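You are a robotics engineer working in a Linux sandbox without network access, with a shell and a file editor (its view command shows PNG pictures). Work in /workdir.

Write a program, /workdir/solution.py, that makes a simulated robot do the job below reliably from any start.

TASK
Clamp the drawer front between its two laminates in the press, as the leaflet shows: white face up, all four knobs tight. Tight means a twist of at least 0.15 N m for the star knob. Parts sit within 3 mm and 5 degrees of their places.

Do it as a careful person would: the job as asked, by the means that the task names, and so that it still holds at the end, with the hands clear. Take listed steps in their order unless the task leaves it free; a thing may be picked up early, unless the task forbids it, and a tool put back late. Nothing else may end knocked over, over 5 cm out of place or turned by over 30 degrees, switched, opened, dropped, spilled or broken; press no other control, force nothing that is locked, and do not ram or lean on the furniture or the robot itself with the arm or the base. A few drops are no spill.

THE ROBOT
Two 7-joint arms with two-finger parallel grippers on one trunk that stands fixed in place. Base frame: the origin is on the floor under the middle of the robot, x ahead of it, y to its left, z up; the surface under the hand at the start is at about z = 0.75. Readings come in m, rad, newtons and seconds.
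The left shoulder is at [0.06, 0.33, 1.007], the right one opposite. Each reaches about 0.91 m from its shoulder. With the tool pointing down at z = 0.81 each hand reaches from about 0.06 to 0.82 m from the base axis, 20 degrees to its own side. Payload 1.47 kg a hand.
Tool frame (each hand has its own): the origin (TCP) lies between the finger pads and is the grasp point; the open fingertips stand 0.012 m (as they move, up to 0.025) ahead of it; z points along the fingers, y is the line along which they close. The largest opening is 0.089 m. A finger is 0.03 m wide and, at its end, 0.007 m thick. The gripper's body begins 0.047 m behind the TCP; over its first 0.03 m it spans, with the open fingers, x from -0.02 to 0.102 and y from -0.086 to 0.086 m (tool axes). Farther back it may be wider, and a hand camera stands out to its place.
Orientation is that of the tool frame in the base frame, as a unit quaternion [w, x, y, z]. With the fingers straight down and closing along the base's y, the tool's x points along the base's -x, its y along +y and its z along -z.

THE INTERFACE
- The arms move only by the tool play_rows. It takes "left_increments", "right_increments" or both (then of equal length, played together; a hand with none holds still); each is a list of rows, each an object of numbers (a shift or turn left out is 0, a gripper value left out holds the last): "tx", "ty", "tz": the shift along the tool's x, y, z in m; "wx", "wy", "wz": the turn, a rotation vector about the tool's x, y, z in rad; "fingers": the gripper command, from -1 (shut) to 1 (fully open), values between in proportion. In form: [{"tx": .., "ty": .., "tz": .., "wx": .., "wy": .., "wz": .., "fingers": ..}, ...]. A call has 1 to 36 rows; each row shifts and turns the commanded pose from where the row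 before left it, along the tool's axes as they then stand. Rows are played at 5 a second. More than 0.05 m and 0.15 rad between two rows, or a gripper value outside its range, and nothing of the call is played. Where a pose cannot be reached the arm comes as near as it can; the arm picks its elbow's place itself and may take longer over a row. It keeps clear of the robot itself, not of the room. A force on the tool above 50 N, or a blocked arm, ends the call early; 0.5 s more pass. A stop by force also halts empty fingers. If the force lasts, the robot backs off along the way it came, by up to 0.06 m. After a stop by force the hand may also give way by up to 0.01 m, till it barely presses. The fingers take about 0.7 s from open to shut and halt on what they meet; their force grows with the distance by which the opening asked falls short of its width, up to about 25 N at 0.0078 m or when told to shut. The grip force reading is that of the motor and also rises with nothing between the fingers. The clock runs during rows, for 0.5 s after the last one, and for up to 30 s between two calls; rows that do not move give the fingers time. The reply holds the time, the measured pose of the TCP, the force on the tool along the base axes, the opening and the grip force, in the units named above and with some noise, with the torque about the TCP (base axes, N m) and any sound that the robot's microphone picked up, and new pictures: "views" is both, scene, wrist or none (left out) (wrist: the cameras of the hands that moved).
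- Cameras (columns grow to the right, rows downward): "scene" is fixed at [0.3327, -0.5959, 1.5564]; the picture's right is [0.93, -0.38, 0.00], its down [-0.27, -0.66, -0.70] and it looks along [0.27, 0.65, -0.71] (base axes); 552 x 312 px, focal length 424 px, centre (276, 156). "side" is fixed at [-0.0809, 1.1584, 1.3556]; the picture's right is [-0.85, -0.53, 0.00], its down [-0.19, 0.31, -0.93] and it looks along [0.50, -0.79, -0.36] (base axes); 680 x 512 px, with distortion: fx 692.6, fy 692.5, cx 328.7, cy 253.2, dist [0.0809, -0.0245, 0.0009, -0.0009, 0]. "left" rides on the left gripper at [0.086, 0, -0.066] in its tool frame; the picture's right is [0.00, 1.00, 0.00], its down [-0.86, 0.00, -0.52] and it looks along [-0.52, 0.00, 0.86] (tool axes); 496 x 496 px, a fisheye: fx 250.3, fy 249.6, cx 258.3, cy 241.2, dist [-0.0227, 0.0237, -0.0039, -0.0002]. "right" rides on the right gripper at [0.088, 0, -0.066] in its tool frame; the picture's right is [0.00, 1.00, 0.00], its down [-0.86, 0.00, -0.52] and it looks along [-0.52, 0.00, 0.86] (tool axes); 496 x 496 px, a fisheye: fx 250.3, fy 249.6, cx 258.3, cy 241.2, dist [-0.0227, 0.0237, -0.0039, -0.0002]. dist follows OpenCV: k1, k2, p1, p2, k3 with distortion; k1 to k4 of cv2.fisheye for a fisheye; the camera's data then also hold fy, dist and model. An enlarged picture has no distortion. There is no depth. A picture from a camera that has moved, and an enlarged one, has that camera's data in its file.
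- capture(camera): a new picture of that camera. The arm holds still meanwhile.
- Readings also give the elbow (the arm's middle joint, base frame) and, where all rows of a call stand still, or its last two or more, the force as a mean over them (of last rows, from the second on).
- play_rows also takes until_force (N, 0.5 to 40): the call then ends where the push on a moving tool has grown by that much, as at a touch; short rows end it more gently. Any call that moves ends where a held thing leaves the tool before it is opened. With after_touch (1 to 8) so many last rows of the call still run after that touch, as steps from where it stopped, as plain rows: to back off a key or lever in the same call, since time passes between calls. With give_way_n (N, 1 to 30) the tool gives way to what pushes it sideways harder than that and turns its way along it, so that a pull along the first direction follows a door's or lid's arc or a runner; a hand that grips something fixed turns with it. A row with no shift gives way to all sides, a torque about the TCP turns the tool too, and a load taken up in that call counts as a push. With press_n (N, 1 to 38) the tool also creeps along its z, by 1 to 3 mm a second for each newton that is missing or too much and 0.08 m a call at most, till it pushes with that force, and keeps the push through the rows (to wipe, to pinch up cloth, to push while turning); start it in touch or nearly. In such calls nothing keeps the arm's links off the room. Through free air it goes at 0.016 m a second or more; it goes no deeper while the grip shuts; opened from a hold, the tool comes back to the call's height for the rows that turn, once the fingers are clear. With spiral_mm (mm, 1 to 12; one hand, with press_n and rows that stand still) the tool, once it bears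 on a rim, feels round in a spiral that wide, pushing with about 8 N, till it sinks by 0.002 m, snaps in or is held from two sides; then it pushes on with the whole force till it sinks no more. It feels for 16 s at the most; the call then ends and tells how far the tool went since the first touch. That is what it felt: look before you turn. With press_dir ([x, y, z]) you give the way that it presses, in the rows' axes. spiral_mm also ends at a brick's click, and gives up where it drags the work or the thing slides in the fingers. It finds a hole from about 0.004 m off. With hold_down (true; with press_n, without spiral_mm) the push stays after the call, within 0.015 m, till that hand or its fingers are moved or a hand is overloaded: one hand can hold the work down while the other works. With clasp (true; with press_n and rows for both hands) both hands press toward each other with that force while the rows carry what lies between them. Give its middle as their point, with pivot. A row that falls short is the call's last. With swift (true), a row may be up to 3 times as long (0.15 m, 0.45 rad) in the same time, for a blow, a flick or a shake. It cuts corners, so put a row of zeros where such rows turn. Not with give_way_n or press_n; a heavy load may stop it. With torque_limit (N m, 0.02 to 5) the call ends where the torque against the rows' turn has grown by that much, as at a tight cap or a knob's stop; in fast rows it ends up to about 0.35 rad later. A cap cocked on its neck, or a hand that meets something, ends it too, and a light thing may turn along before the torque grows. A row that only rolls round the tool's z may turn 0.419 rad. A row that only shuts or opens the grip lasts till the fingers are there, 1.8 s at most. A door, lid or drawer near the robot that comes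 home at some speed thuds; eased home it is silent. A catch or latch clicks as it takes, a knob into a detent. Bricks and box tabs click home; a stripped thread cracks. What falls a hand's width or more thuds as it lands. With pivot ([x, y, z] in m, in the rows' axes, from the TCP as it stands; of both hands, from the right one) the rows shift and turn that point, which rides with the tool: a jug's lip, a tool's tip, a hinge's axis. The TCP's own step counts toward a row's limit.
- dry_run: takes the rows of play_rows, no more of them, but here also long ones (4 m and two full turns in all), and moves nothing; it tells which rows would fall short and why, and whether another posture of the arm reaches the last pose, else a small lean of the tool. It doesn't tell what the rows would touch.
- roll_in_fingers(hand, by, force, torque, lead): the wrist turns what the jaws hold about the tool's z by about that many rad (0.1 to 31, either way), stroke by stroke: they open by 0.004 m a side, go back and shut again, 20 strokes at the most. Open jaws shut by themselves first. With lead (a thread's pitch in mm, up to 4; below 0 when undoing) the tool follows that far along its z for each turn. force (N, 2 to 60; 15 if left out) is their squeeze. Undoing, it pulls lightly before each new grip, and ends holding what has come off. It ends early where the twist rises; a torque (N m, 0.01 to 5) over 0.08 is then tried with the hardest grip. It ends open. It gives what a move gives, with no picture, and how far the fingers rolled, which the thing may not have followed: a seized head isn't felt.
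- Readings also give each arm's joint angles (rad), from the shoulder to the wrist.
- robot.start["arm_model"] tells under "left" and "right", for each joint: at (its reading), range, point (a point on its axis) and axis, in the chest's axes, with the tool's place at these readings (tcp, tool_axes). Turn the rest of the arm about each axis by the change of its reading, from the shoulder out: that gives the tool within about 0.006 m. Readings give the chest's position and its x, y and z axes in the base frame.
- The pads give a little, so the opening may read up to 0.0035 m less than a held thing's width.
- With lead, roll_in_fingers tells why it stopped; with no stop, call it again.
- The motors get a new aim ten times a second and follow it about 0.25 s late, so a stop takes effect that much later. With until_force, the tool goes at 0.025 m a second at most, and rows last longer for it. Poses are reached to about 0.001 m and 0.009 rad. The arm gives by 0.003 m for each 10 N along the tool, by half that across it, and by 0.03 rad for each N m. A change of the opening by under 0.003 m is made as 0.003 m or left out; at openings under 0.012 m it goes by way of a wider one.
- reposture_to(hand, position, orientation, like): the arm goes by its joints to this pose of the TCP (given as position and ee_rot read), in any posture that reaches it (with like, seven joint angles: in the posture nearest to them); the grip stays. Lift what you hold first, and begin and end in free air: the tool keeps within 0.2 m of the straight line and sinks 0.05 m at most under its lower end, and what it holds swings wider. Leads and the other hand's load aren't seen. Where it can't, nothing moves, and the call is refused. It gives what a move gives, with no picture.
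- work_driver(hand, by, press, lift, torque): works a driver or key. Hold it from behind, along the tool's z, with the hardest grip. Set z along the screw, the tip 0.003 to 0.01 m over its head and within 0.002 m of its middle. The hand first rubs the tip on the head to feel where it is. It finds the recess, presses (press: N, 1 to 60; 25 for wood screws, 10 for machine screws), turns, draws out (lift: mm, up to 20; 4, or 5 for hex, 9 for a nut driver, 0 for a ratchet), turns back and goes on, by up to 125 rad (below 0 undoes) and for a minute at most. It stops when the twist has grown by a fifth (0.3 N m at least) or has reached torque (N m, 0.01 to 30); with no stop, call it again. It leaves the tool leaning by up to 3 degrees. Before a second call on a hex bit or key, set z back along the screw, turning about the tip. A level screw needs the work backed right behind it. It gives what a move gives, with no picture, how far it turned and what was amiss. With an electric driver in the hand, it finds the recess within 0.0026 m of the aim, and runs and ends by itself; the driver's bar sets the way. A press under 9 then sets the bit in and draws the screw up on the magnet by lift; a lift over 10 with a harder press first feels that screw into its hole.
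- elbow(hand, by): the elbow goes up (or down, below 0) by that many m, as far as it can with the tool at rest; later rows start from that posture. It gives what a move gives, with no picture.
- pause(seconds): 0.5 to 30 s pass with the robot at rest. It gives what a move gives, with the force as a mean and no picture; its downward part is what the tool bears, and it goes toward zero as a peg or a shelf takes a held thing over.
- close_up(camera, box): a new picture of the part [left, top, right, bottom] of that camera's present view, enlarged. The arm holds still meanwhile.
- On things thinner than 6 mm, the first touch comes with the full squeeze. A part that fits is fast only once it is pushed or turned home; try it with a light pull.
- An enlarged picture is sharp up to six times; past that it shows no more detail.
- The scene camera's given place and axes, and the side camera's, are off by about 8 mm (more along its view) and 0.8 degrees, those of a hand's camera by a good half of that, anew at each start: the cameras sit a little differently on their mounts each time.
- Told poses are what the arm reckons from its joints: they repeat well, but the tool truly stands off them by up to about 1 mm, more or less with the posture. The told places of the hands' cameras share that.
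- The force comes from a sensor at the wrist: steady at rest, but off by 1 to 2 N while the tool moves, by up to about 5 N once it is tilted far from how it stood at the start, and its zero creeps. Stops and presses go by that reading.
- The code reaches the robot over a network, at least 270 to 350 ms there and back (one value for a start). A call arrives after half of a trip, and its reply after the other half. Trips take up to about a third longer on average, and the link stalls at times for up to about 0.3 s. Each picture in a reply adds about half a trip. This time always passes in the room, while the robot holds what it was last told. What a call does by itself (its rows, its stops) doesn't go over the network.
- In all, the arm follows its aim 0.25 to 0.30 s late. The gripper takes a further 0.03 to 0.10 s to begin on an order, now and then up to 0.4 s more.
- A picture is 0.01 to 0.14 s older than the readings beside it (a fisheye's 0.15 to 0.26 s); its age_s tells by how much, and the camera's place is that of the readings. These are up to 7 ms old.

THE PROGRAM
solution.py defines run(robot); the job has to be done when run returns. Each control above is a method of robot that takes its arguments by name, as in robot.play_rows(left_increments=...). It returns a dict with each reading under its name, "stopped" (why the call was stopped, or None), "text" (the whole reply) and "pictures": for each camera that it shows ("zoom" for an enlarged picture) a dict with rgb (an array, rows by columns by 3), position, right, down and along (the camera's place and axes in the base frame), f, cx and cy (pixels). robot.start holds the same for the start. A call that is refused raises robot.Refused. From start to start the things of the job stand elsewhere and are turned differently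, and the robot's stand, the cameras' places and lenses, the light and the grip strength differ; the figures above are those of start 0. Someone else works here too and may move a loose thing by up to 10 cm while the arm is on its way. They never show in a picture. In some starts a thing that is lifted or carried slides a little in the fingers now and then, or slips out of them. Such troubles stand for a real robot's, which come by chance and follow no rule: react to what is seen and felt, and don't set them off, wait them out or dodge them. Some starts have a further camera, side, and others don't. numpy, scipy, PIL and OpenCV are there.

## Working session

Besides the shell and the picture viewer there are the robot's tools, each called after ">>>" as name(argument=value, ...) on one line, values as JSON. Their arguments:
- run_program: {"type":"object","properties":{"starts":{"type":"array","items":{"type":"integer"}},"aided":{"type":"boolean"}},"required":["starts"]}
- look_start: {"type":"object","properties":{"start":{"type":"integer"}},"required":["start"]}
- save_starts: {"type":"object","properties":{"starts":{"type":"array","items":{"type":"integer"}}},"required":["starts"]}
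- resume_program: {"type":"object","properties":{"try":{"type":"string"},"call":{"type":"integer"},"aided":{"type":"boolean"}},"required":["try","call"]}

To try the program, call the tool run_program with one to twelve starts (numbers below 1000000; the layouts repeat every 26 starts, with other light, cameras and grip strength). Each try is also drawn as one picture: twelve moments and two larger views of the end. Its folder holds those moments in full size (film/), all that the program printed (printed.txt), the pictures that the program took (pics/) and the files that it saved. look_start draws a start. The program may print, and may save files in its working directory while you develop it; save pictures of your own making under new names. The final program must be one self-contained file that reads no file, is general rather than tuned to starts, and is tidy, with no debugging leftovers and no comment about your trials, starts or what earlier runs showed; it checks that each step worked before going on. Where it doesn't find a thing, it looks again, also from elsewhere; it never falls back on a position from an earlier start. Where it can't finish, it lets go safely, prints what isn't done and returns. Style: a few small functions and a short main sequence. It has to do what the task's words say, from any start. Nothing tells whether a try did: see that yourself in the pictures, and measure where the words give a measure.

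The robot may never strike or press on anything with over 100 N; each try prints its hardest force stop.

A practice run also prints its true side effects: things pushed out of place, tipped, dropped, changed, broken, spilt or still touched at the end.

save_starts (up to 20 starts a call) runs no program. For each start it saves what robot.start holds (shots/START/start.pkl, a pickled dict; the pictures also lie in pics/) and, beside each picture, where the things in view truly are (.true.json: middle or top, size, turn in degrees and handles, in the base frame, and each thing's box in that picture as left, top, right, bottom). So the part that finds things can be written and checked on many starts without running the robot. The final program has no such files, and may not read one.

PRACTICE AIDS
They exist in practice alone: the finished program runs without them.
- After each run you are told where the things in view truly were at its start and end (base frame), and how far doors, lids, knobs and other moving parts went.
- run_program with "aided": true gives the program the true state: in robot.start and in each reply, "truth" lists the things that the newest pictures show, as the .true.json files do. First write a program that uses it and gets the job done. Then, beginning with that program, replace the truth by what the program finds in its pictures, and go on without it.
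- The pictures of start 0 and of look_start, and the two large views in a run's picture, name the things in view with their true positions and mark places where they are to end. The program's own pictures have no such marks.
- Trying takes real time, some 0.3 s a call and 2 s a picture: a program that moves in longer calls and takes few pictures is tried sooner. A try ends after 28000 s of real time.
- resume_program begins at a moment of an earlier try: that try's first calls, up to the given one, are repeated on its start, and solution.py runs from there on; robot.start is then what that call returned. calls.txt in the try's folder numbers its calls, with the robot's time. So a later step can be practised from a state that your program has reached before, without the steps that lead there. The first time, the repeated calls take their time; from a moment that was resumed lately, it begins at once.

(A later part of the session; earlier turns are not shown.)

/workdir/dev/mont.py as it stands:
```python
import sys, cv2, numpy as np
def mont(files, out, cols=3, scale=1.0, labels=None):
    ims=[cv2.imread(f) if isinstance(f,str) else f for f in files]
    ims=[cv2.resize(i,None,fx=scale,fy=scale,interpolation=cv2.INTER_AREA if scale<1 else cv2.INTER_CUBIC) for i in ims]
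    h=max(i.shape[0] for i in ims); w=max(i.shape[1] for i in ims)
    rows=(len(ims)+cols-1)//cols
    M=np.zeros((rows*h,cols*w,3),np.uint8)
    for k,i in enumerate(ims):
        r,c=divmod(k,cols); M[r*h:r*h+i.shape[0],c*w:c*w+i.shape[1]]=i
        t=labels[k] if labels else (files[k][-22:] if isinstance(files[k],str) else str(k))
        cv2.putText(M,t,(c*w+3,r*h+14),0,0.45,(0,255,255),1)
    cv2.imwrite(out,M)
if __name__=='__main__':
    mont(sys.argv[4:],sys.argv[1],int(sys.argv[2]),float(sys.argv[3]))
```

View /workdir/v/m1.png

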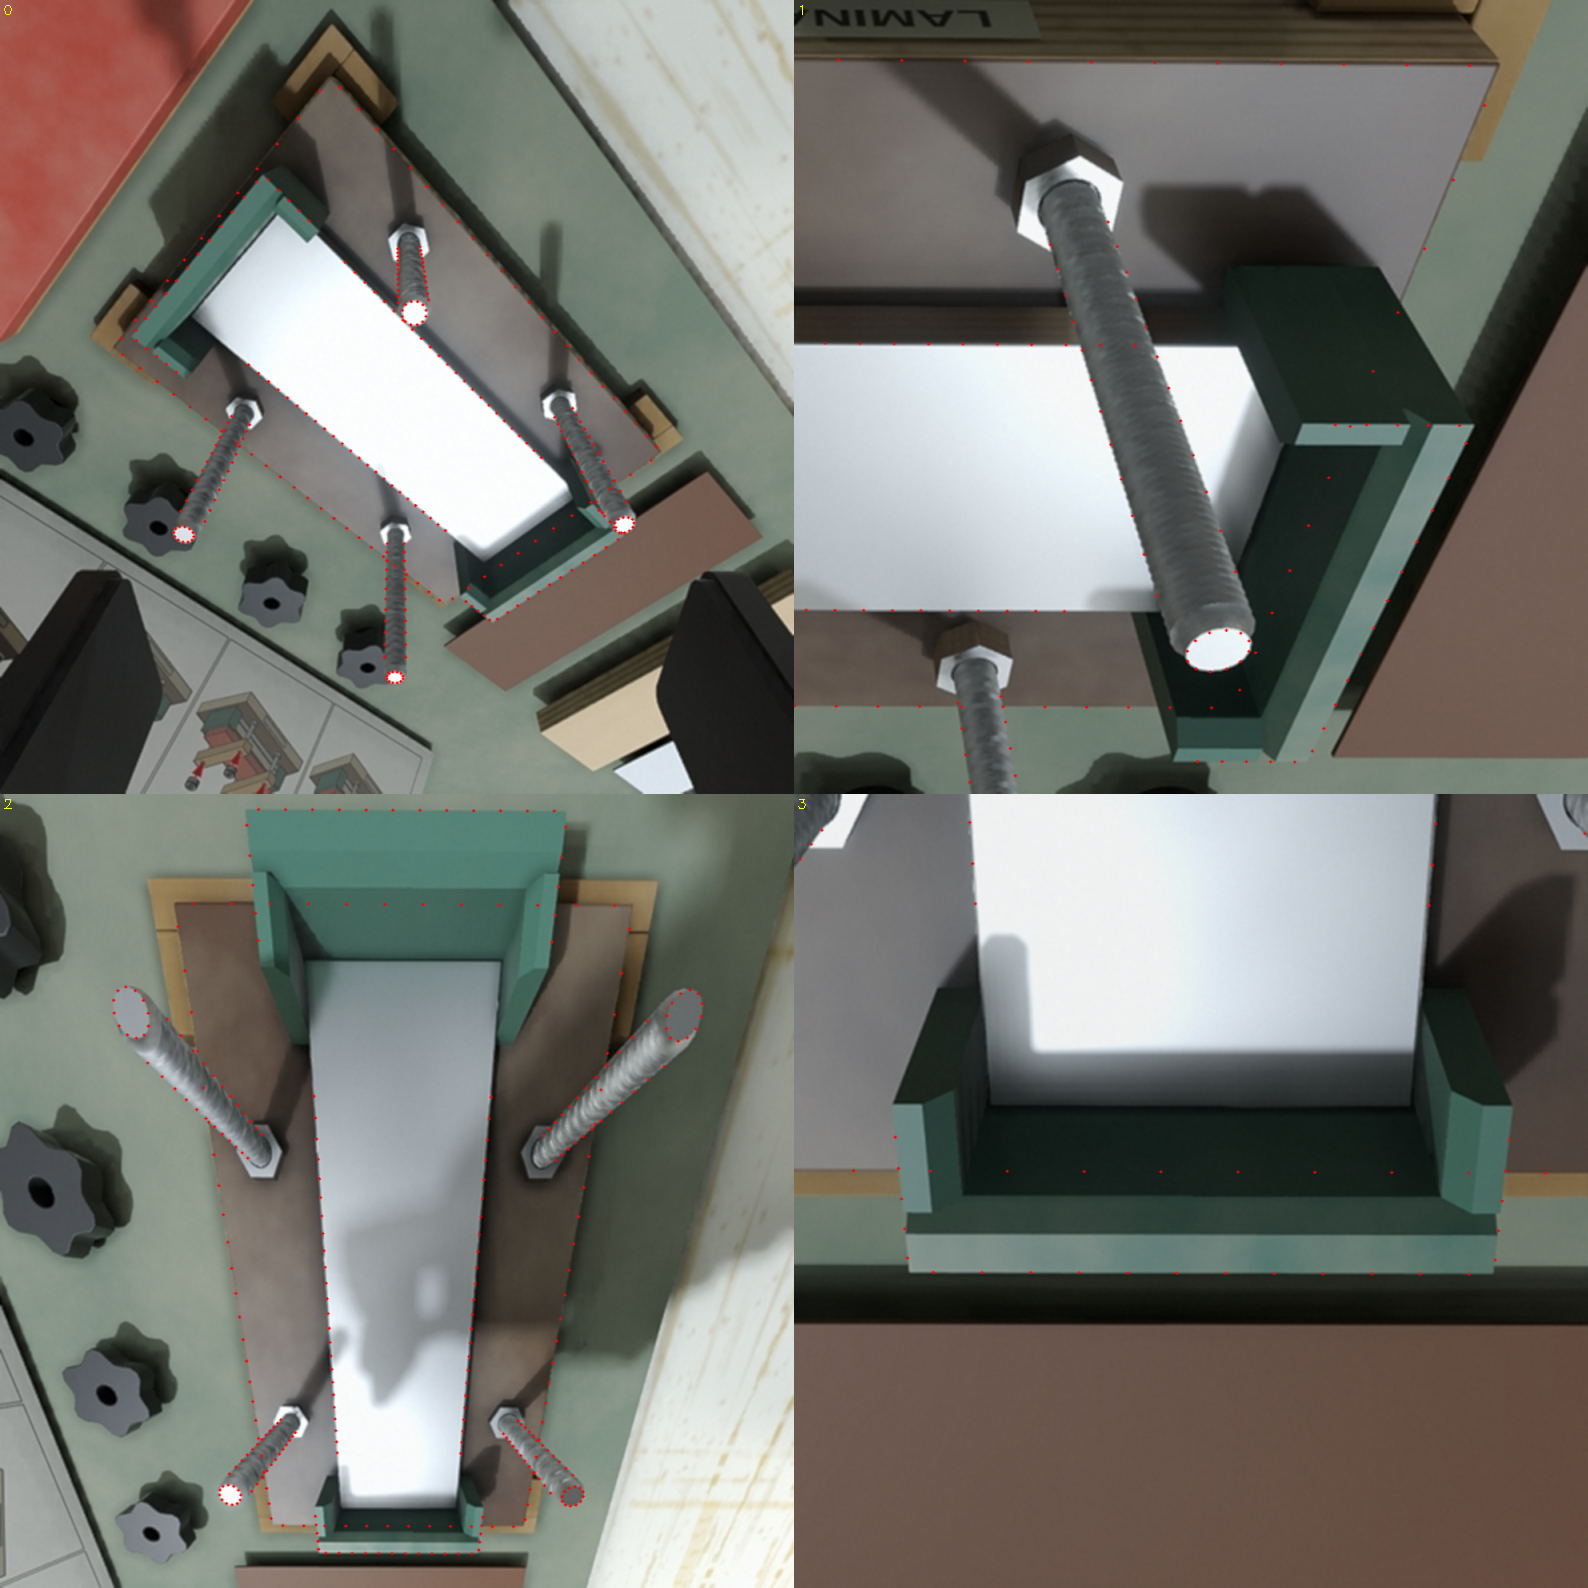

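```bash
cd /workdir; cat > dev/base.py <<'E'
import numpy as np, cv2, pickle
from scipy.spatial.transform import Rotation as Rot
np.set_printoptions(precision=4,suppress=True,linewidth=200)
DOWN=np.diag([-1.,1,-1])
def orient(yaw=0,tilt=0,az=0):
    """yaw about vertical; then lean the fingers by tilt toward azimuth az (deg)"""
    a=np.radians(az); ax=np.array([np.sin(a),-np.cos(a),0])
    return Rot.from_rotvec(ax*np.radians(tilt)).as_matrix()@Rot.from_euler('z',yaw,degrees=True).as_matrix()@DOWN
def tip(w): return np.interp(w,[0,.022,.036,.055,.07,.089],[.0245,.025,.0243,.022,.0186,.012])
LOG=[]
class Arm:
    def __init__(s,robot,side):
        s.r=robot; s.side=side; s.upd(robot.start); s.cp,s.cR=s.p,s.R
    def upd(s,r):
        s.last=r
        s.p=np.array(r[s.side+'_position']); q=r[s.side+'_ee_rot']; s.R=Rot.from_quat([*q[1:],q[0]]).as_matrix()
        s.w=r[s.side+'_width']; s.f=np.array(r[s.side+'_force']); s.q=np.array(r[s.side+'_joint angles'])
        return r
    def sync(s): s.cp,s.cR=s.p,s.R
    def rows(s,rows,**k):
        return s.upd(s.r.play_rows(**{s.side+'_increments':rows},**k))
    def path(s,p,R=None,step=0.04,turn=0.14,fingers=None):
        R=s.cR if R is None else R
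        d=np.array(p)-s.cp; w=Rot.from_matrix(s.cR.T@R).as_rotvec()
        n=int(max(1,np.ceil(np.linalg.norm(d)/step),np.ceil(np.linalg.norm(w)/turn)))
        rows=[]
        for i in range(n):
            Ri=s.cR@Rot.from_rotvec(w*i/n).as_matrix()
            row=dict(zip(('tx','ty','tz','wx','wy','wz'),map(float,[*(Ri.T@d/n),*(w/n)])))
            if fingers is not None: row['fingers']=fingers
            rows.append(row)
        return rows
    def go(s,p,R=None,step=0.04,turn=0.14,fingers=None,rest=2,**k):
        R=s.cR if R is None else R
        r=s.rows(s.path(p,R,step,turn,fingers)+[{'tx':0.}]*(0 if k else rest),**k)
        s.cp,s.cR=np.array(p,float),R
        if r['stopped']: s.cp=s.p
        print(s.side,'go',np.round(p,4),'err',np.round((s.p-p)*1000,1),'rot',np.round(Rot.from_matrix(R.T@s.R).as_rotvec(),3),'q7',s.q[6],'F',s.f,'w',s.w,(r['stopped'] or '')[:70],s.extra())
        return r
    def extra(s):
        return {k:v for k,v in s.last.items() if not any(k.endswith(e) for e in ('position','ee_rot','force','torque','width','angles','elbow','axes',"tool's z of")) and k not in('t','text','pictures','truth','stopped')}
    def grip(s,w,**k):
        r=s.rows([{'fingers':float(np.clip(w/0.089*2-1,-1,1))}],**k)
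        print(s.side,'grip',w,s.w,r[s.side+'_grasp_force'],s.p,s.f,s.extra())
        return r
    def zoom(s,box):
        s.z=s.r.close_up(camera=s.side,box=box); return s.z['pictures']['zoom']
    def cap(s):
        s.z=s.r.capture(camera=s.side); return s.z['pictures'][s.side]
def shot(A,c,half,tag=''):
    R=A.R; pos=A.p+R@[0.086,0,-0.066]; right=R[:,1]; down=R@[-0.856,0,-0.517]; along=R@[-0.517,0,0.856]
    v=np.array(c)-pos; x=np.array([v@right,v@down,v@along]); th=np.arctan2(np.hypot(*x[:2]),x[2]); u=x[:2]/np.hypot(*x[:2])*th*250+[258,241]
    z=A.zoom([max(0,u[0]-half),max(0,u[1]-half),min(496,u[0]+half),min(496,u[1]+half)])
    LOG.append(dict(pic=z,p=A.p,R=A.R,q=A.q,w=A.w,side=A.side,tag=tag,truth=A.z.get('truth')))
    pickle.dump(LOG,open('log.pkl','wb'))
    for t in A.z.get('truth',[]):
        if tag and tag in t['name']: print('   truth',t)
E
cat > dev/e1.py <<'E'
def run(robot):
    L=Arm(robot,'left'); Rr=Arm(robot,'right')
    T={t['name']:t for t in robot.start['truth']}
    P=np.array([0.595,0.115])
    Rr.go([0.35,-0.35,1.0])
    for name,zb,h,zt,dip in (('brown backing laminate',0.778,.0015,0.800,-.003),('plywood drawer front',0.778,.015,0.8015,.002),('white face laminate',0.778,.0015,0.8165,-.003),('red pressing block',0.778,.018,0.818,.003)):
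        c=np.array(T[name]['centre'][:2]); y0=0 if name[0]!='r' else 180
        zg=zb+dip+tip(.055)
        L.go([*c,0.92],orient(y0),fingers=0.6); L.go([*c,0.86]); shot(L,[*c,0.78],130,name)
        L.go([*c,zg],step=0.01,until_force=8); L.grip(0.0)
        L.go([*c,zg+0.02],step=0.01); shot(L,[*c,0.80],130,name)
        L.go([*c,0.92]); L.go([*P,0.92],orient(90)); shot(L,[*P,0.90],150,name)
        L.go([*P,0.86]);  shot(L,[*P,0.84],150,name)
        L.go([*P,zt+dip+tip(.055)-0.002],step=0.003,until_force=4); print('expected',zt+dip+tip(.055)); L.grip(0.066)
        L.go([*P,0.92]); shot(L,[*P,0.80],150,name)
    c=np.array([0.63,-0.114]); zg=0.768+.004+tip(.022)
    L.go([*c,0.92],orient(183),fingers=0); L.go([*c,0.86]); shot(L,[*c,0.78],130,'bar')
    L.go([*c,zg],step=0.01,until_force=8); L.grip(0.0)
    L.go([*c,0.92]); c=P+[0,.045]; L.go([*c,0.92],orient(180)); L.go([*c,0.882+.004+tip(.022)]); shot(L,[*c,0.89],130,'bar')
    L.go([*c,0.836+.004+tip(.022)-.002],step=0.003,until_force=4);L.grip(0.034); L.go([*c,0.93]); shot(L,[*c,0.85],130,'bar')
E
cat dev/base.py dev/e1.py > solution.py
```

```text
(no output)
```

>>> run_program(starts=[0], aided=true)

```text
start 0: the program ran to its end; ended at 131 s after 78 calls; force stops 0; side effects: none; picture: runs/007_start0/film.png
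truly, at the start (base frame, m): brown backing laminate middle [0.605, 0.275, 0.779], turned 0.0 degrees; plywood drawer front middle [0.605, 0.361, 0.785], turned 0.0 degrees; white face laminate middle [0.605, 0.447, 0.779], turned 0.0 degrees; red pressing block middle [0.605, -0.045, 0.787], turned 0.0 degrees; clamping bar middle [0.63, -0.114, 0.777], turned -177.0 degrees; clamping bar middle [0.741, -0.228, 0.777], turned -92.0 degrees; steel spacer middle [0.484, -0.178, 0.773], turned -32.0 degrees; steel spacer middle [0.605, -0.169, 0.773], turned -76.0 degrees; steel spacer middle [0.57, -0.231, 0.773], turned -142.0 degrees; steel spacer middle [0.701, -0.17, 0.773], turned 70.0 degrees; star knob middle [0.725, 0.22, 0.779], turned -90.0 degrees; star knob middle [0.725, 0.15, 0.779], turned -90.0 degrees; star knob middle [0.725, 0.08, 0.779], turned -90.0 degrees; star knob middle [0.725, 0.01, 0.779], turned -90.0 degrees; laminate chip middle [0.39, -0.165, 0.751], turned -30.0 degrees; laminate press middle [0.595, 0.115, 0.823], turned -90.0 degrees
truly, at the end (base frame, m): brown backing laminate middle [0.593, 0.119, 0.801], turned 90.0 degrees; plywood drawer front middle [0.593, 0.118, 0.809], turned 90.0 degrees; white face laminate middle [0.594, 0.118, 0.817], turned 90.0 degrees; red pressing block middle [0.593, 0.119, 0.827], turned -90.0 degrees; clamping bar middle [0.63, -0.1, 0.777], turned 171.0 degrees; clamping bar middle [0.74, -0.225, 0.777], turned -92.0 degrees; steel spacer middle [0.483, -0.175, 0.773], turned -32.0 degrees; steel spacer middle [0.604, -0.166, 0.773], turned -76.0 degrees; steel spacer middle [0.569, -0.228, 0.773], turned -142.0 degrees; steel spacer middle [0.7, -0.167, 0.773], turned 70.0 degrees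; star knob middle [0.725, 0.223, 0.779], turned -90.0 degrees; star knob middle [0.725, 0.153, 0.779], turned -90.0 degrees; star knob middle [0.724, 0.083, 0.779], turned -90.0 degrees; star knob middle [0.724, 0.013, 0.779], turned -90.0 degrees; laminate press middle [0.594, 0.118, 0.823], turned -90.0 degrees; press kit board middle [0.719, 0.118, 0.764], turned -90.0 degrees
0.63  -0.114  0.86 ] err [-4.6 21.6  0.1] rot [-0.004  0.002  0.134] q7 0.686 F [ 0.1 -0.6  0.2] w 0.0444  {}
   truth {'name': 'clamping bar', 'centre': [0.63, -0.114, 0.777], 'size': [0.126, 0.022, 0.018], 'yaw': -177.0, 'tilt': 0, 'foot_top_z': [0.768, 0.786]}
   truth {'name': 'clamping bar', 'centre': [0.741, -0.228, 0.777], 'size': [0.126, 0.022, 0.018], 'yaw': -92.0, 'tilt': 0, 'foot_top_z': [0.768, 0.786]}
left go [ 0.63  -0.114  0.797] err [-3.6 20.8 13.6] rot [-0.006  0.002  0.134] q7 0.696 F [0.5 0.4 1.9] w 0.0444 stopped in row 7 (left hand): the force on the tool changed by as much {'stopped in row 7 (left hand)': "the force on the tool changed by as much as was asked; the commanded pose now lies on the row's line, as far along as the tool got"}
left grip 0.0 0.0 19.5 [ 0.626  -0.0928  0.8117] [ 1.1 -0.2  3.5] {}
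left go [ 0.63  -0.114  0.92 ] err [ -4.3   9.9 -52.9] rot [-0.004  0.004  0.134] q7 0.672 F [ 0.4 -0.3 -0.2] w 0.0 stopped in row 2 (left hand): the held thing left the tool; the comman {'stopped in row 2 (left hand)': 'the held thing left the tool; the commanded pose is now the measured one'}
left go [0.595 0.16  0.92 ] err [35.5  2.4 -0.6] rot [-0.002  0.008  0.134] q7 0.286 F [ 0.3 -0.3  0.2] w 0.0  {}
left go [0.595 0.16  0.911] err [35.6  1.8 -0.5] rot [-0.002  0.006  0.134] q7 0.288 F [ 0.2 -0.3  0. ] w 0.0  {}
   truth {'name': 'clamping bar', 'centre': [0.63, -0.1, 0.777], 'size': [0.126, 0.022, 0.018], 'yaw': 171.0, 'tilt': 0, 'foot_top_z': [0.768, 0.786]}
   truth {'name': 'clamping bar', 'centre': [0.74, -0.225, 0.777], 'size': [0.126, 0.022, 0.018], 'yaw': -92.0, 'tilt': 0, 'foot_top_z': [0.768, 0.786]}
left go [0.595 0.16  0.863] err [35.4  1.7 40.4] rot [-0.002  0.006  0.134] q7 0.291 F [ 0.3 -0.1  0.7] w 0.0 stopped in row 4 (left hand): the force on the tool changed by as much {'stopped in row 4 (left hand)': "the force on the tool changed by as much as was asked; the commanded pose now lies on the row's line, as far along as the tool got"}
left grip 0.034 0.034 0.1 [0.6304 0.1617 0.9033] [ 0.4 -0.2  0.1] {}
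left go [0.595 0.16  0.93 ] err [0.  5.1 0. ] rot [-0.002  0.006  0.134] q7 0.278 F [ 0.3 -0.4  0. ] w 0.034  {}
   truth {'name': 'clamping bar', 'centre': [0.63, -0.1, 0.777], 'size': [0.126, 0.022, 0.018], 'yaw': 171.0, 'tilt': 0, 'foot_top_z': [0.768, 0.786]}
   truth {'name': 'clamping bar', 'centre': [0.74, -0.225, 0.777], 'size': [0.126, 0.022, 0.018], 'yaw': -92.0, 'tilt': 0, 'foot_top_z': [0.768, 0.786]}
```

```bash
cd /workdir; cut -c1-230 runs/007_start0/printed.txt | head -72
```

```text
right go [ 0.35 -0.35  1.  ] err [-0.2  0.7 -0.6] rot [-0.002  0.     0.   ] q7 -2.552 F [0.  0.2 0.2] w 0.0888  {}
left go [0.605 0.275 0.92 ] err [-0.5  0.1 -0.2] rot [0.    0.002 0.   ] q7 -3.06 F [0.1 0.  0.1] w 0.0708  {}
left go [0.605 0.275 0.86 ] err [-0.8 -0.1  0. ] rot [0.    0.002 0.   ] q7 -3.063 F [0.1 0.  0. ] w 0.0708  {}
   truth {'name': 'brown backing laminate', 'centre': [0.605, 0.275, 0.779], 'size': [0.17, 0.056, 0.002], 'yaw': 0.0, 'tilt': 0, 'foot_top_z': [0.778, 0.779]}
left go [0.605 0.275 0.797] err [-0.1  0.3  0.1] rot [0.    0.002 0.   ] q7 -3.067 F [0.1 0.1 0.2] w 0.0708  {}
left grip 0.0 0.056 24.7 [0.6051 0.2753 0.7975] [-1.   0.2  4.4] {}
left go [0.605 0.275 0.817] err [-1.   0.5 -0. ] rot [0. 0. 0.] q7 -3.063 F [ 0.1 -0.1 -0.3] w 0.056  {}
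   truth {'name': 'brown backing laminate', 'centre': [0.604, 0.275, 0.798], 'size': [0.17, 0.056, 0.002], 'yaw': 0.0, 'tilt': 0, 'foot_top_z': [0.797, 0.799]}
left go [0.605 0.275 0.92 ] err [-0.2  0.4  0.4] rot [0. 0. 0.] q7 -3.051 F [ 0.3 -0.1 -0.2] w 0.056  {}
left go [0.595 0.115 0.92 ] err [-0.7  0.1 -0.5] rot [-0.001 -0.001 -0.   ] q7 -1.22 F [ 0.2 -0.2  0. ] w 0.056  {}
   truth {'name': 'brown backing laminate', 'centre': [0.594, 0.116, 0.901], 'size': [0.17, 0.056, 0.002], 'yaw': 90.0, 'tilt': 0, 'foot_top_z': [0.899, 0.902]}
left go [0.595 0.115 0.86 ] err [-0.5 -0.1 -0.2] rot [-0.001 -0.001  0.003] q7 -1.243 F [ 0.1 -0.1 -0.1] w 0.056  {}
   truth {'name': 'brown backing laminate', 'centre': [0.594, 0.116, 0.841], 'size': [0.17, 0.056, 0.002], 'yaw': 90.0, 'tilt': 0, 'foot_top_z': [0.84, 0.843]}
left go [0.595 0.115 0.817] err [ 0.1 -0.3  9.9] rot [-0.001 -0.001 -0.   ] q7 -1.246 F [ 1.7 -0.8 -0.8] w 0.056 stopped in row 13 (left hand): the force on the tool changed by as muc {'stopped in row 13 (left hand)': "the force o
expected 0.8190000000000001
left grip 0.066 0.066 0.0 [0.5942 0.1153 0.8284] [0.1 0.  0.4] {}
left go [0.595 0.115 0.92 ] err [-0.8  0.4  0.8] rot [-0.001 -0.001 -0.   ] q7 -1.227 F [ 0.  -0.1 -0.1] w 0.066  {}
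   truth {'name': 'brown backing laminate', 'centre': [0.595, 0.116, 0.801], 'size': [0.17, 0.056, 0.002], 'yaw': 90.0, 'tilt': 0, 'foot_top_z': [0.8, 0.801]}
left go [0.605 0.361 0.92 ] err [-0.7  0.6  1.8] rot [-0.002  0.006  0.   ] q7 -3.054 F [0.2 0.  0.1] w 0.0708  {}
left go [0.605 0.361 0.86 ] err [-1.1  0.2  0.9] rot [-0.002  0.006  0.   ] q7 -3.014 F [-0.1  0.   0.4] w 0.0708  {}
   truth {'name': 'plywood drawer front', 'centre': [0.605, 0.361, 0.785], 'size': [0.17, 0.056, 0.015], 'yaw': 0.0, 'tilt': 0, 'foot_top_z': [0.778, 0.793]}
left go [0.605 0.361 0.802] err [-1.1  0.4  0.8] rot [-0.002  0.006  0.   ] q7 -2.967 F [ 0.3 -0.2  0.2] w 0.0708  {}
left grip 0.0 0.056 25.1 [0.6039 0.3614 0.8031] [ 0.1 -0.2  0.3] {}
left go [0.605 0.361 0.822] err [-0.7  0.5  0.8] rot [-0.002  0.006  0.   ] q7 -2.985 F [ 0.2 -0.3 -0.5] w 0.056  {}
   truth {'name': 'plywood drawer front', 'centre': [0.606, 0.361, 0.805], 'size': [0.17, 0.056, 0.015], 'yaw': 0.0, 'tilt': 0, 'foot_top_z': [0.798, 0.813]}
left go [0.605 0.361 0.92 ] err [-0.6 -0.3  1.3] rot [-0.002  0.002  0.   ] q7 -3.053 F [ 0.3 -0.3 -0.5] w 0.056  {}
left go [0.595 0.115 0.92 ] err [-1.2  0.2  1.1] rot [-0.004 -0.001  0.001] q7 -1.059 F [ 0.1 -0.3 -0.4] w 0.056  {}
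   truth {'name': 'plywood drawer front', 'centre': [0.593, 0.117, 0.904], 'size': [0.17, 0.056, 0.015], 'yaw': 90.0, 'tilt': 1, 'foot_top_z': [0.895, 0.912]}
left go [0.595 0.115 0.86 ] err [-0.9  0.6  1.1] rot [-0.003  0.     0.001] q7 -1.035 F [ 0.2 -0.4 -0.5] w 0.056  {}
   truth {'name': 'plywood drawer front', 'centre': [0.593, 0.117, 0.844], 'size': [0.17, 0.056, 0.015], 'yaw': 90.0, 'tilt': 1, 'foot_top_z': [0.835, 0.852]}
left go [0.595  0.115  0.8235] err [-0.3  0.  23.2] rot [ 0.001 -0.004 -0.003] q7 -1.018 F [ 2.  -1.8 -0.6] w 0.056 stopped in row 8 (left hand): the force on the tool changed by as much {'stopped in row 8 (left hand)': "the force
expected 0.8255
left grip 0.066 0.0664 0.0 [0.5945 0.1153 0.8464] [ 0.2 -0.2  0.1] {}
left go [0.595 0.115 0.92 ] err [-1.1  0.6  0.3] rot [-0.001  0.001 -0.003] q7 -1.059 F [ 0.1 -0.3  0.2] w 0.0664  {}
   truth {'name': 'plywood drawer front', 'centre': [0.594, 0.115, 0.809], 'size': [0.17, 0.056, 0.015], 'yaw': 90.0, 'tilt': 0, 'foot_top_z': [0.801, 0.816]}
left go [0.605 0.447 0.92 ] err [-0.5 -0.2  0.3] rot [-0.002  0.002  0.   ] q7 -3.058 F [ 0.4 -0.4  0.4] w 0.0712  {}
left go [0.605 0.447 0.86 ] err [-0.5  0.7  0. ] rot [-0.002  0.002 -0.002] q7 -3.009 F [0.1 0.  0.3] w 0.0712  {}
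   truth {'name': 'white face laminate', 'centre': [0.605, 0.447, 0.779], 'size': [0.17, 0.056, 0.002], 'yaw': 0.0, 'tilt': 0, 'foot_top_z': [0.778, 0.779]}
left go [0.605 0.447 0.797] err [-1.   0.1 -0.3] rot [-0.002  0.002 -0.002] q7 -2.953 F [ 0.1 -0.9  0.2] w 0.0712  {}
left grip 0.0 0.056 25.1 [0.6039 0.4474 0.7968] [ 0.4 -0.2  0.4] {}
left go [0.605 0.447 0.817] err [-0.4  0.1  0.2] rot [-0.002  0.002 -0.002] q7 -2.972 F [ 0.2 -0.4  0. ] w 0.056  {}
   truth {'name': 'white face laminate', 'centre': [0.606, 0.446, 0.799], 'size': [0.17, 0.056, 0.002], 'yaw': 0.0, 'tilt': 0, 'foot_top_z': [0.798, 0.8]}
left go [0.605 0.447 0.92 ] err [-0.4  0.1 -0.3] rot [-0.004  0.002 -0.002] q7 -3.063 F [ 0.2 -0.3  0.1] w 0.056  {}
left go [0.595 0.115 0.92 ] err [-0.3  0.3 -0.2] rot [ 0.003 -0.    -0.003] q7 -0.962 F [ 0.3 -0.3  0. ] w 0.056  {}
   truth {'name': 'white face laminate', 'centre': [0.594, 0.117, 0.902], 'size': [0.17, 0.056, 0.002], 'yaw': 90.0, 'tilt': 1, 'foot_top_z': [0.9, 0.903]}
left go [0.595 0.115 0.86 ] err [-0.7  0.3 -0.4] rot [ 0.003 -0.    -0.   ] q7 -0.925 F [ 0.3 -0.3  0. ] w 0.056  {}
   truth {'name': 'white face laminate', 'centre': [0.593, 0.117, 0.842], 'size': [0.17, 0.056, 0.002], 'yaw': 90.0, 'tilt': 1, 'foot_top_z': [0.84, 0.843]}
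left go [0.595  0.115  0.8335] err [-0.1 -0.9  5. ] rot [ 0.003 -0.    -0.003] q7 -0.897 F [ 0.7 -0.7  0.4] w 0.056 stopped in row 9 (left hand): the force on the tool changed by as much {'stopped in row 9 (left hand)': "the force
expected 0.8355
left grip 0.066 0.0656 0.0 [0.5945 0.1153 0.8388] [ 0.2 -0.1  0.1] {}
left go [0.595 0.115 0.92 ] err [-0.2  1.   0.6] rot [ 0.003 -0.    -0.003] q7 -0.96 F [ 0.2 -0.2  0.3] w 0.0656  {}
   truth {'name': 'white face laminate', 'centre': [0.594, 0.116, 0.817], 'size': [0.17, 0.056, 0.002], 'yaw': 90.0, 'tilt': 0, 'foot_top_z': [0.816, 0.818]}
left go [ 0.605 -0.045  0.92 ] err [-0.8  1.5  0.4] rot [-0.002  0.002 -0.002] q7 0.738 F [ 0.3 -0.5  0.4] w 0.0708  {}
left go [ 0.605 -0.045  0.86 ] err [-0.1  1.3  0.3] rot [-0.002  0.002 -0.002] q7 0.75 F [ 0.2 -0.3  0.2] w 0.0708  {}
   truth {'name': 'red pressing block', 'centre': [0.605, -0.045, 0.787], 'size': [0.17, 0.056, 0.018], 'yaw': 0.0, 'tilt': 0, 'foot_top_z': [0.778, 0.796]}
left go [ 0.605 -0.045  0.803] err [-0.6  1.4 -0.1] rot [-0.    -0.002 -0.   ] q7 0.777 F [ 0.  -0.3 -0.1] w 0.0708  {}
left grip 0.0 0.056 24.6 [ 0.6047 -0.0436  0.804 ] [ 0.2 -0.2  2.5] {}
left go [ 0.605 -0.045  0.823] err [-0.6  2.   0.6] rot [ 0.     0.    -0.002] q7 0.77 F [ 0.3 -0.1 -1.1] w 0.056  {}
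   truth {'name': 'red pressing block', 'centre': [0.605, -0.043, 0.807], 'size': [0.17, 0.056, 0.018], 'yaw': 0.0, 'tilt': 0, 'foot_top_z': [0.798, 0.816]}
left go [ 0.605 -0.045  0.92 ] err [0.  1.5 1. ] rot [ 0.     0.    -0.002] q7 0.738 F [ 0.  -0.1 -0.7] w 0.056  {}
left go [0.595 0.115 0.92 ] err [-0.4  1.7  1. ] rot [-0.006 -0.003 -0.003] q7 -0.962 F [ 0.2 -0.2 -1. ] w 0.056  {}
   truth {'name': 'red pressing block', 'centre': [0.594, 0.115, 0.904], 'size': [0.17, 0.056, 0.018], 'yaw': -90.0, 'tilt': 1, 'foot_top_z': [0.895, 0.913]}
left go [0.595 0.115 0.86 ] err [-0.6  1.4  0.9] rot [-0.006 -0.003 -0.003] q7 -0.925 F [ 0.2 -0.2 -1. ] w 0.056  {}
   truth {'name': 'red pressing block', 'centre': [0.594, 0.115, 0.844], 'size': [0.17, 0.056, 0.018], 'yaw': -90.0, 'tilt': 1, 'foot_top_z': [0.835, 0.853]}
left go [0.595 0.115 0.841] err [0.  1.5 2.5] rot [ 0.003 -0.    -0.001] q7 -0.915 F [ 1.2 -0.7  2.3] w 0.056  {}
expected 0.843
left grip 0.066 0.0664 0.1 [0.5948 0.1164 0.8413] [ 0.4 -0.4  0.3] {}
left go [0.595 0.115 0.92 ] err [-0.2  1.4  0.3] rot [ 0.003 -0.    -0.001] q7 -0.967 F [ 0.1 -0.1  0. ] w 0.0664  {}
   truth {'name': 'red pressing block', 'centre': [0.594, 0.115, 0.827], 'size': [0.17, 0.056, 0.018], 'yaw': -90.0, 'tilt': 0, 'foot_top_z': [0.818, 0.836]}
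left go [ 0.63  -0.114  0.92 ] err [-5.1 20.9 -0.5] rot [-0.004  0.002  0.132] q7 0.618 F [ 0.1 -0.3  0. ] w 0.0444  {'left hand out of reach, approached as far as the arm can': 'row 12 (row 12: the arm is stretched; short by 0.02
left go [ 0.63  -0.114  0.86 ] err [-4.6 21.6  0.1] rot [-0.004  0.002  0.134] q7 0.686 F [ 0.1 -0.6  0.2] w 0.0444  {}
   truth {'name': 'clamping bar', 'centre': [0.63, -0.114, 0.777], 'size': [0.126, 0.022, 0.018], 'yaw': -177.0, 'tilt': 0, 'foot_top_z': [0.768, 0.786]}
```

```bash
cd /workdir; sed -n '58,70p' runs/007_start0/calls.txt; python3 dev/mont.py v/m1.png 4 0.8 $(ls runs/007_start0/pics/*zoom.png | sed -n '1,20p')
```

```text
58 101.4 s play_rows
59 101.8 s close_up
60 103.5 s play_rows
61 103.8 s close_up
62 106.2 s play_rows
63 107.5 s play_rows
64 109.1 s play_rows
65 109.4 s close_up
66 112.8 s play_rows
67 114.4 s play_rows
68 114.7 s close_up
69 118.3 s play_rows
70 120.0 s play_rows
```

View /workdir/v/m1.png

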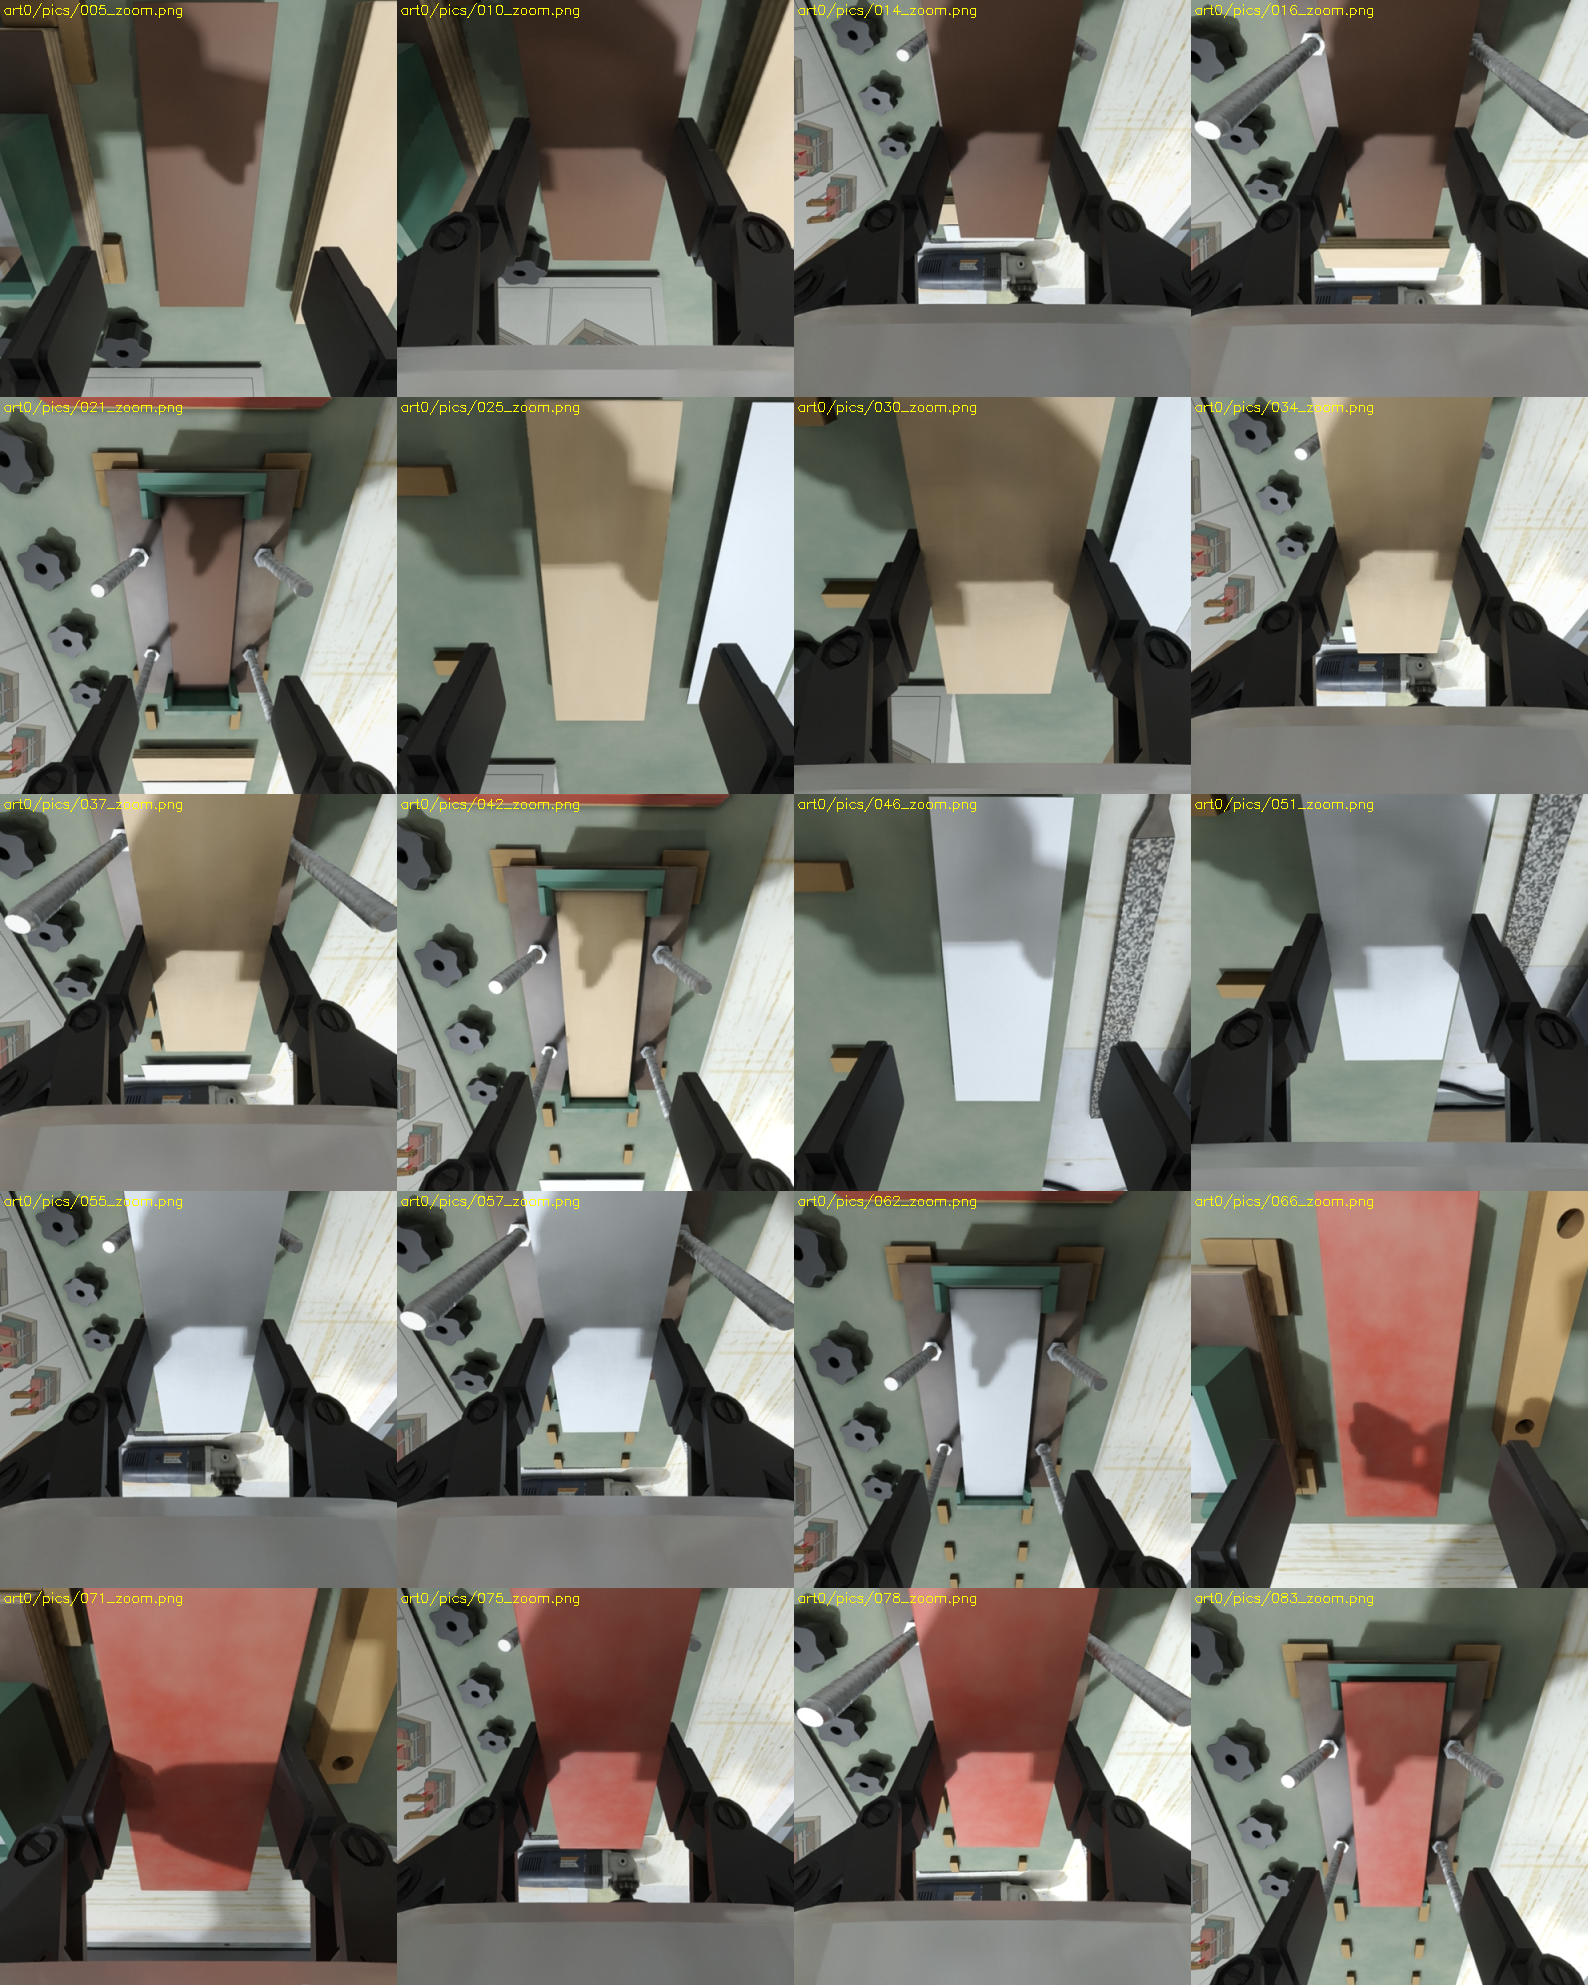

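```bash
cd /workdir; cat > dev/e1.py <<'E'
def run(robot):
    L=Arm(robot,'left'); Rr=Arm(robot,'right')
    P=np.array([0.595,0.115])
    L.go([0.45,0.35,0.95],orient(90))
    A=Rr
    c=np.array([0.63,-0.114]); zg=0.768+.004+tip(.022)
    A.go([*c,0.92],orient(3),fingers=0); A.go([*c,0.86]); shot(A,[*c,0.78],130,'bar')
    A.go([*c,zg],step=0.01,until_force=8); A.grip(0.0)
    A.go([*c,0.92]); c=P+[0,-.045]; A.go([*c,0.92],orient(0)); A.go([*c,0.882+.004+tip(.022)]); shot(A,[*c,0.89],130,'bar')
    A.go([*c,0.836+.004+tip(.022)-.002],step=0.003,until_force=5);A.grip(0.034); A.go([*c,0.93]); shot(A,[*c,0.85],130,'bar')
    c=np.array([0.605,-0.169]); zg=0.768+.0015+tip(.022)
    A.go([*c,0.92],orient(-90),fingers=-0.1); A.go([*c,0.84]); shot(A,[*c,0.78],60,'spacer')
    A.go([*c,zg],step=0.01,until_force=8); A.grip(0.0)
    A.go([*c,0.92]); c=P+[-.048,-.045]; A.go([*c,0.92],orient(0)); A.go([*c,0.882+.0015+tip(.022)]); shot(A,[*c,0.885],50,'spacer')
    A.go([*c,0.854+.0015+tip(.022)-.002],step=0.003,until_force=5);A.grip(0.034); A.go([*c,0.93]); shot(A,[*c,0.86],60,'spacer')
    A.go([0.4,-0.3,0.98])
    A=L
    c=np.array([0.725,0.22]); zg=0.768+.008+tip(.035)
    A.go([*c-[.03,0],0.92],orient(0),fingers=0.2); A.go([*c,0.85]); shot(A,[*c,0.78],60,'knob')
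    A.go([*c,zg],step=0.01,until_force=8); A.grip(0.0);  shot(A,[*c,0.78],60,'knob')
    A.go([*c,0.85]); A.go([*c-[.03,0],0.92]);c=P+[-.048,-.045]; A.go([*c,0.92],orient(20)); A.go([*c,0.882+.008+tip(.035)]); shot(A,[*c,0.885],60,'knob')
    A.go([*c,0.87+.008+tip(.035)],step=0.002,until_force=4); shot(A,[*c,0.885],60,'knob')
    for i in range(5):
        r=A.upd(robot.roll_in_fingers(hand='left',by=6.3 if i==0 else 25,force=15,torque=0.25,lead=1.25)); print(r['text'][:100],'...',A.extra(),A.p,A.w,A.f); A.sync()
        shot(A,[*c,0.885],60,'knob')
E
cat dev/base.py dev/e1.py > solution.py
```

```text
(no output)
```

>>> resume_program(try="runs/007_start0", call=64, aided=true)

```text
start 0: the program ran to its end; ended at 376 s after 51 calls; force stops 0; side effects: none; picture: runs/008_start0/film.png
truly, at the start (base frame, m): brown backing laminate middle [0.605, 0.275, 0.779], turned 0.0 degrees; plywood drawer front middle [0.605, 0.361, 0.785], turned 0.0 degrees; white face laminate middle [0.605, 0.447, 0.779], turned 0.0 degrees; red pressing block middle [0.605, -0.045, 0.787], turned 0.0 degrees; clamping bar middle [0.63, -0.114, 0.777], turned -177.0 degrees; clamping bar middle [0.741, -0.228, 0.777], turned -92.0 degrees; steel spacer middle [0.484, -0.178, 0.773], turned -32.0 degrees; steel spacer middle [0.605, -0.169, 0.773], turned -76.0 degrees; steel spacer middle [0.57, -0.231, 0.773], turned -142.0 degrees; steel spacer middle [0.701, -0.17, 0.773], turned 70.0 degrees; star knob middle [0.725, 0.22, 0.779], turned -90.0 degrees; star knob middle [0.725, 0.15, 0.779], turned -90.0 degrees; star knob middle [0.725, 0.08, 0.779], turned -90.0 degrees; star knob middle [0.725, 0.01, 0.779], turned -90.0 degrees; laminate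 chip middle [0.39, -0.165, 0.751], turned -30.0 degrees; laminate press middle [0.595, 0.115, 0.823], turned -90.0 degrees
truly, at the end (base frame, m): brown backing laminate middle [0.594, 0.116, 0.801], turned 90.0 degrees; plywood drawer front middle [0.594, 0.115, 0.809], turned 90.0 degrees; white face laminate middle [0.594, 0.116, 0.817], turned 90.0 degrees; red pressing block middle [0.594, 0.115, 0.827], turned -90.0 degrees; clamping bar middle [0.603, -0.009, 0.777], turned -178.0 degrees; clamping bar middle [0.741, -0.228, 0.777], turned -92.0 degrees; steel spacer middle [0.484, -0.178, 0.773], turned -32.0 degrees; steel spacer middle [0.605, -0.169, 0.773], turned -76.0 degrees; steel spacer middle [0.57, -0.231, 0.773], turned -142.0 degrees; steel spacer middle [0.701, -0.17, 0.773], turned 70.0 degrees; star knob middle [0.547, 0.07, 0.874], turned -129.0 degrees; star knob middle [0.725, 0.15, 0.779], turned -90.0 degrees; star knob middle [0.725, 0.08, 0.779], turned -90.0 degrees; star knob middle [0.725, 0.01, 0.779], turned -90.0 degrees; laminate press middle [0.595, 0.115, 0.823], turned -90.0 degrees; press kit board middle [0.72, 0.115, 0.764], turned -90.0 degrees
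truly, parts that move: grinder pad turns from 0 (shut) to 360 (open) degrees: 0 at the start, 0 to 0 on the way, 0 at the end
uth {'name': 'star knob', 'centre': [0.725, 0.01, 0.779], 'size': [0.038, 0.038, 0.022], 'yaw': -90.0, 'tilt': 0, 'foot_top_z': [0.768, 0.79]}
t: 339.9
left_position: [0.5471, 0.0701, 0.9056]
left_ee_rot: [0.001, 0.032, 0.999, 0.002]
left_forc ... {'fingers rolled': 15.01, 'strokes': 7} [0.5471 0.0701 0.9056] 0.0568 [ 0.2 -0.5  0.3]
   truth {'name': 'star knob', 'centre': [0.547, 0.07, 0.874], 'size': [0.038, 0.038, 0.022], 'yaw': -126.0, 'tilt': 0, 'foot_top_z': [0.863, 0.885]}
   truth {'name': 'star knob', 'centre': [0.725, 0.15, 0.779], 'size': [0.038, 0.038, 0.022], 'yaw': -90.0, 'tilt': 0, 'foot_top_z': [0.768, 0.79]}
   truth {'name': 'star knob', 'centre': [0.725, 0.08, 0.779], 'size': [0.038, 0.038, 0.022], 'yaw': -90.0, 'tilt': 0, 'foot_top_z': [0.768, 0.79]}
   truth {'name': 'star knob', 'centre': [0.725, 0.01, 0.779], 'size': [0.038, 0.038, 0.022], 'yaw': -90.0, 'tilt': 0, 'foot_top_z': [0.768, 0.79]}
t: 354.3
left_position: [0.5471, 0.0702, 0.9058]
left_ee_rot: [0.001, 0.205, 0.979, 0.002]
left_forc ... {'fingers rolled': 0.192, 'strokes': 2} [0.5471 0.0702 0.9058] 0.056 [ 0.3 -0.3  0.4]
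   truth {'name': 'star knob', 'centre': [0.547, 0.07, 0.874], 'size': [0.038, 0.038, 0.022], 'yaw': -128.0, 'tilt': 0, 'foot_top_z': [0.863, 0.885]}
   truth {'name': 'star knob', 'centre': [0.725, 0.15, 0.779], 'size': [0.038, 0.038, 0.022], 'yaw': -90.0, 'tilt': 0, 'foot_top_z': [0.768, 0.79]}
   truth {'name': 'star knob', 'centre': [0.725, 0.08, 0.779], 'size': [0.038, 0.038, 0.022], 'yaw': -90.0, 'tilt': 0, 'foot_top_z': [0.768, 0.79]}
   truth {'name': 'star knob', 'centre': [0.725, 0.01, 0.779], 'size': [0.038, 0.038, 0.022], 'yaw': -90.0, 'tilt': 0, 'foot_top_z': [0.768, 0.79]}
t: 375.2
left_position: [0.5472, 0.0702, 0.906]
left_ee_rot: [-0.001, 0.975, -0.222, 0.0]
left_force ... {'fingers rolled': 0.017, 'strokes': 2} [0.5472 0.0702 0.906 ] 0.0552 [ 0.3 -0.6  0.3]
   truth {'name': 'star knob', 'centre': [0.547, 0.07, 0.874], 'size': [0.038, 0.038, 0.022], 'yaw': -129.0, 'tilt': 0, 'foot_top_z': [0.863, 0.885]}
   truth {'name': 'star knob', 'centre': [0.725, 0.15, 0.779], 'size': [0.038, 0.038, 0.022], 'yaw': -90.0, 'tilt': 0, 'foot_top_z': [0.768, 0.79]}
   truth {'name': 'star knob', 'centre': [0.725, 0.08, 0.779], 'size': [0.038, 0.038, 0.022], 'yaw': -90.0, 'tilt': 0, 'foot_top_z': [0.768, 0.79]}
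   truth {'name': 'star knob', 'centre': [0.725, 0.01, 0.779], 'size': [0.038, 0.038, 0.022], 'yaw': -90.0, 'tilt': 0, 'foot_top_z': [0.768, 0.79]}
```

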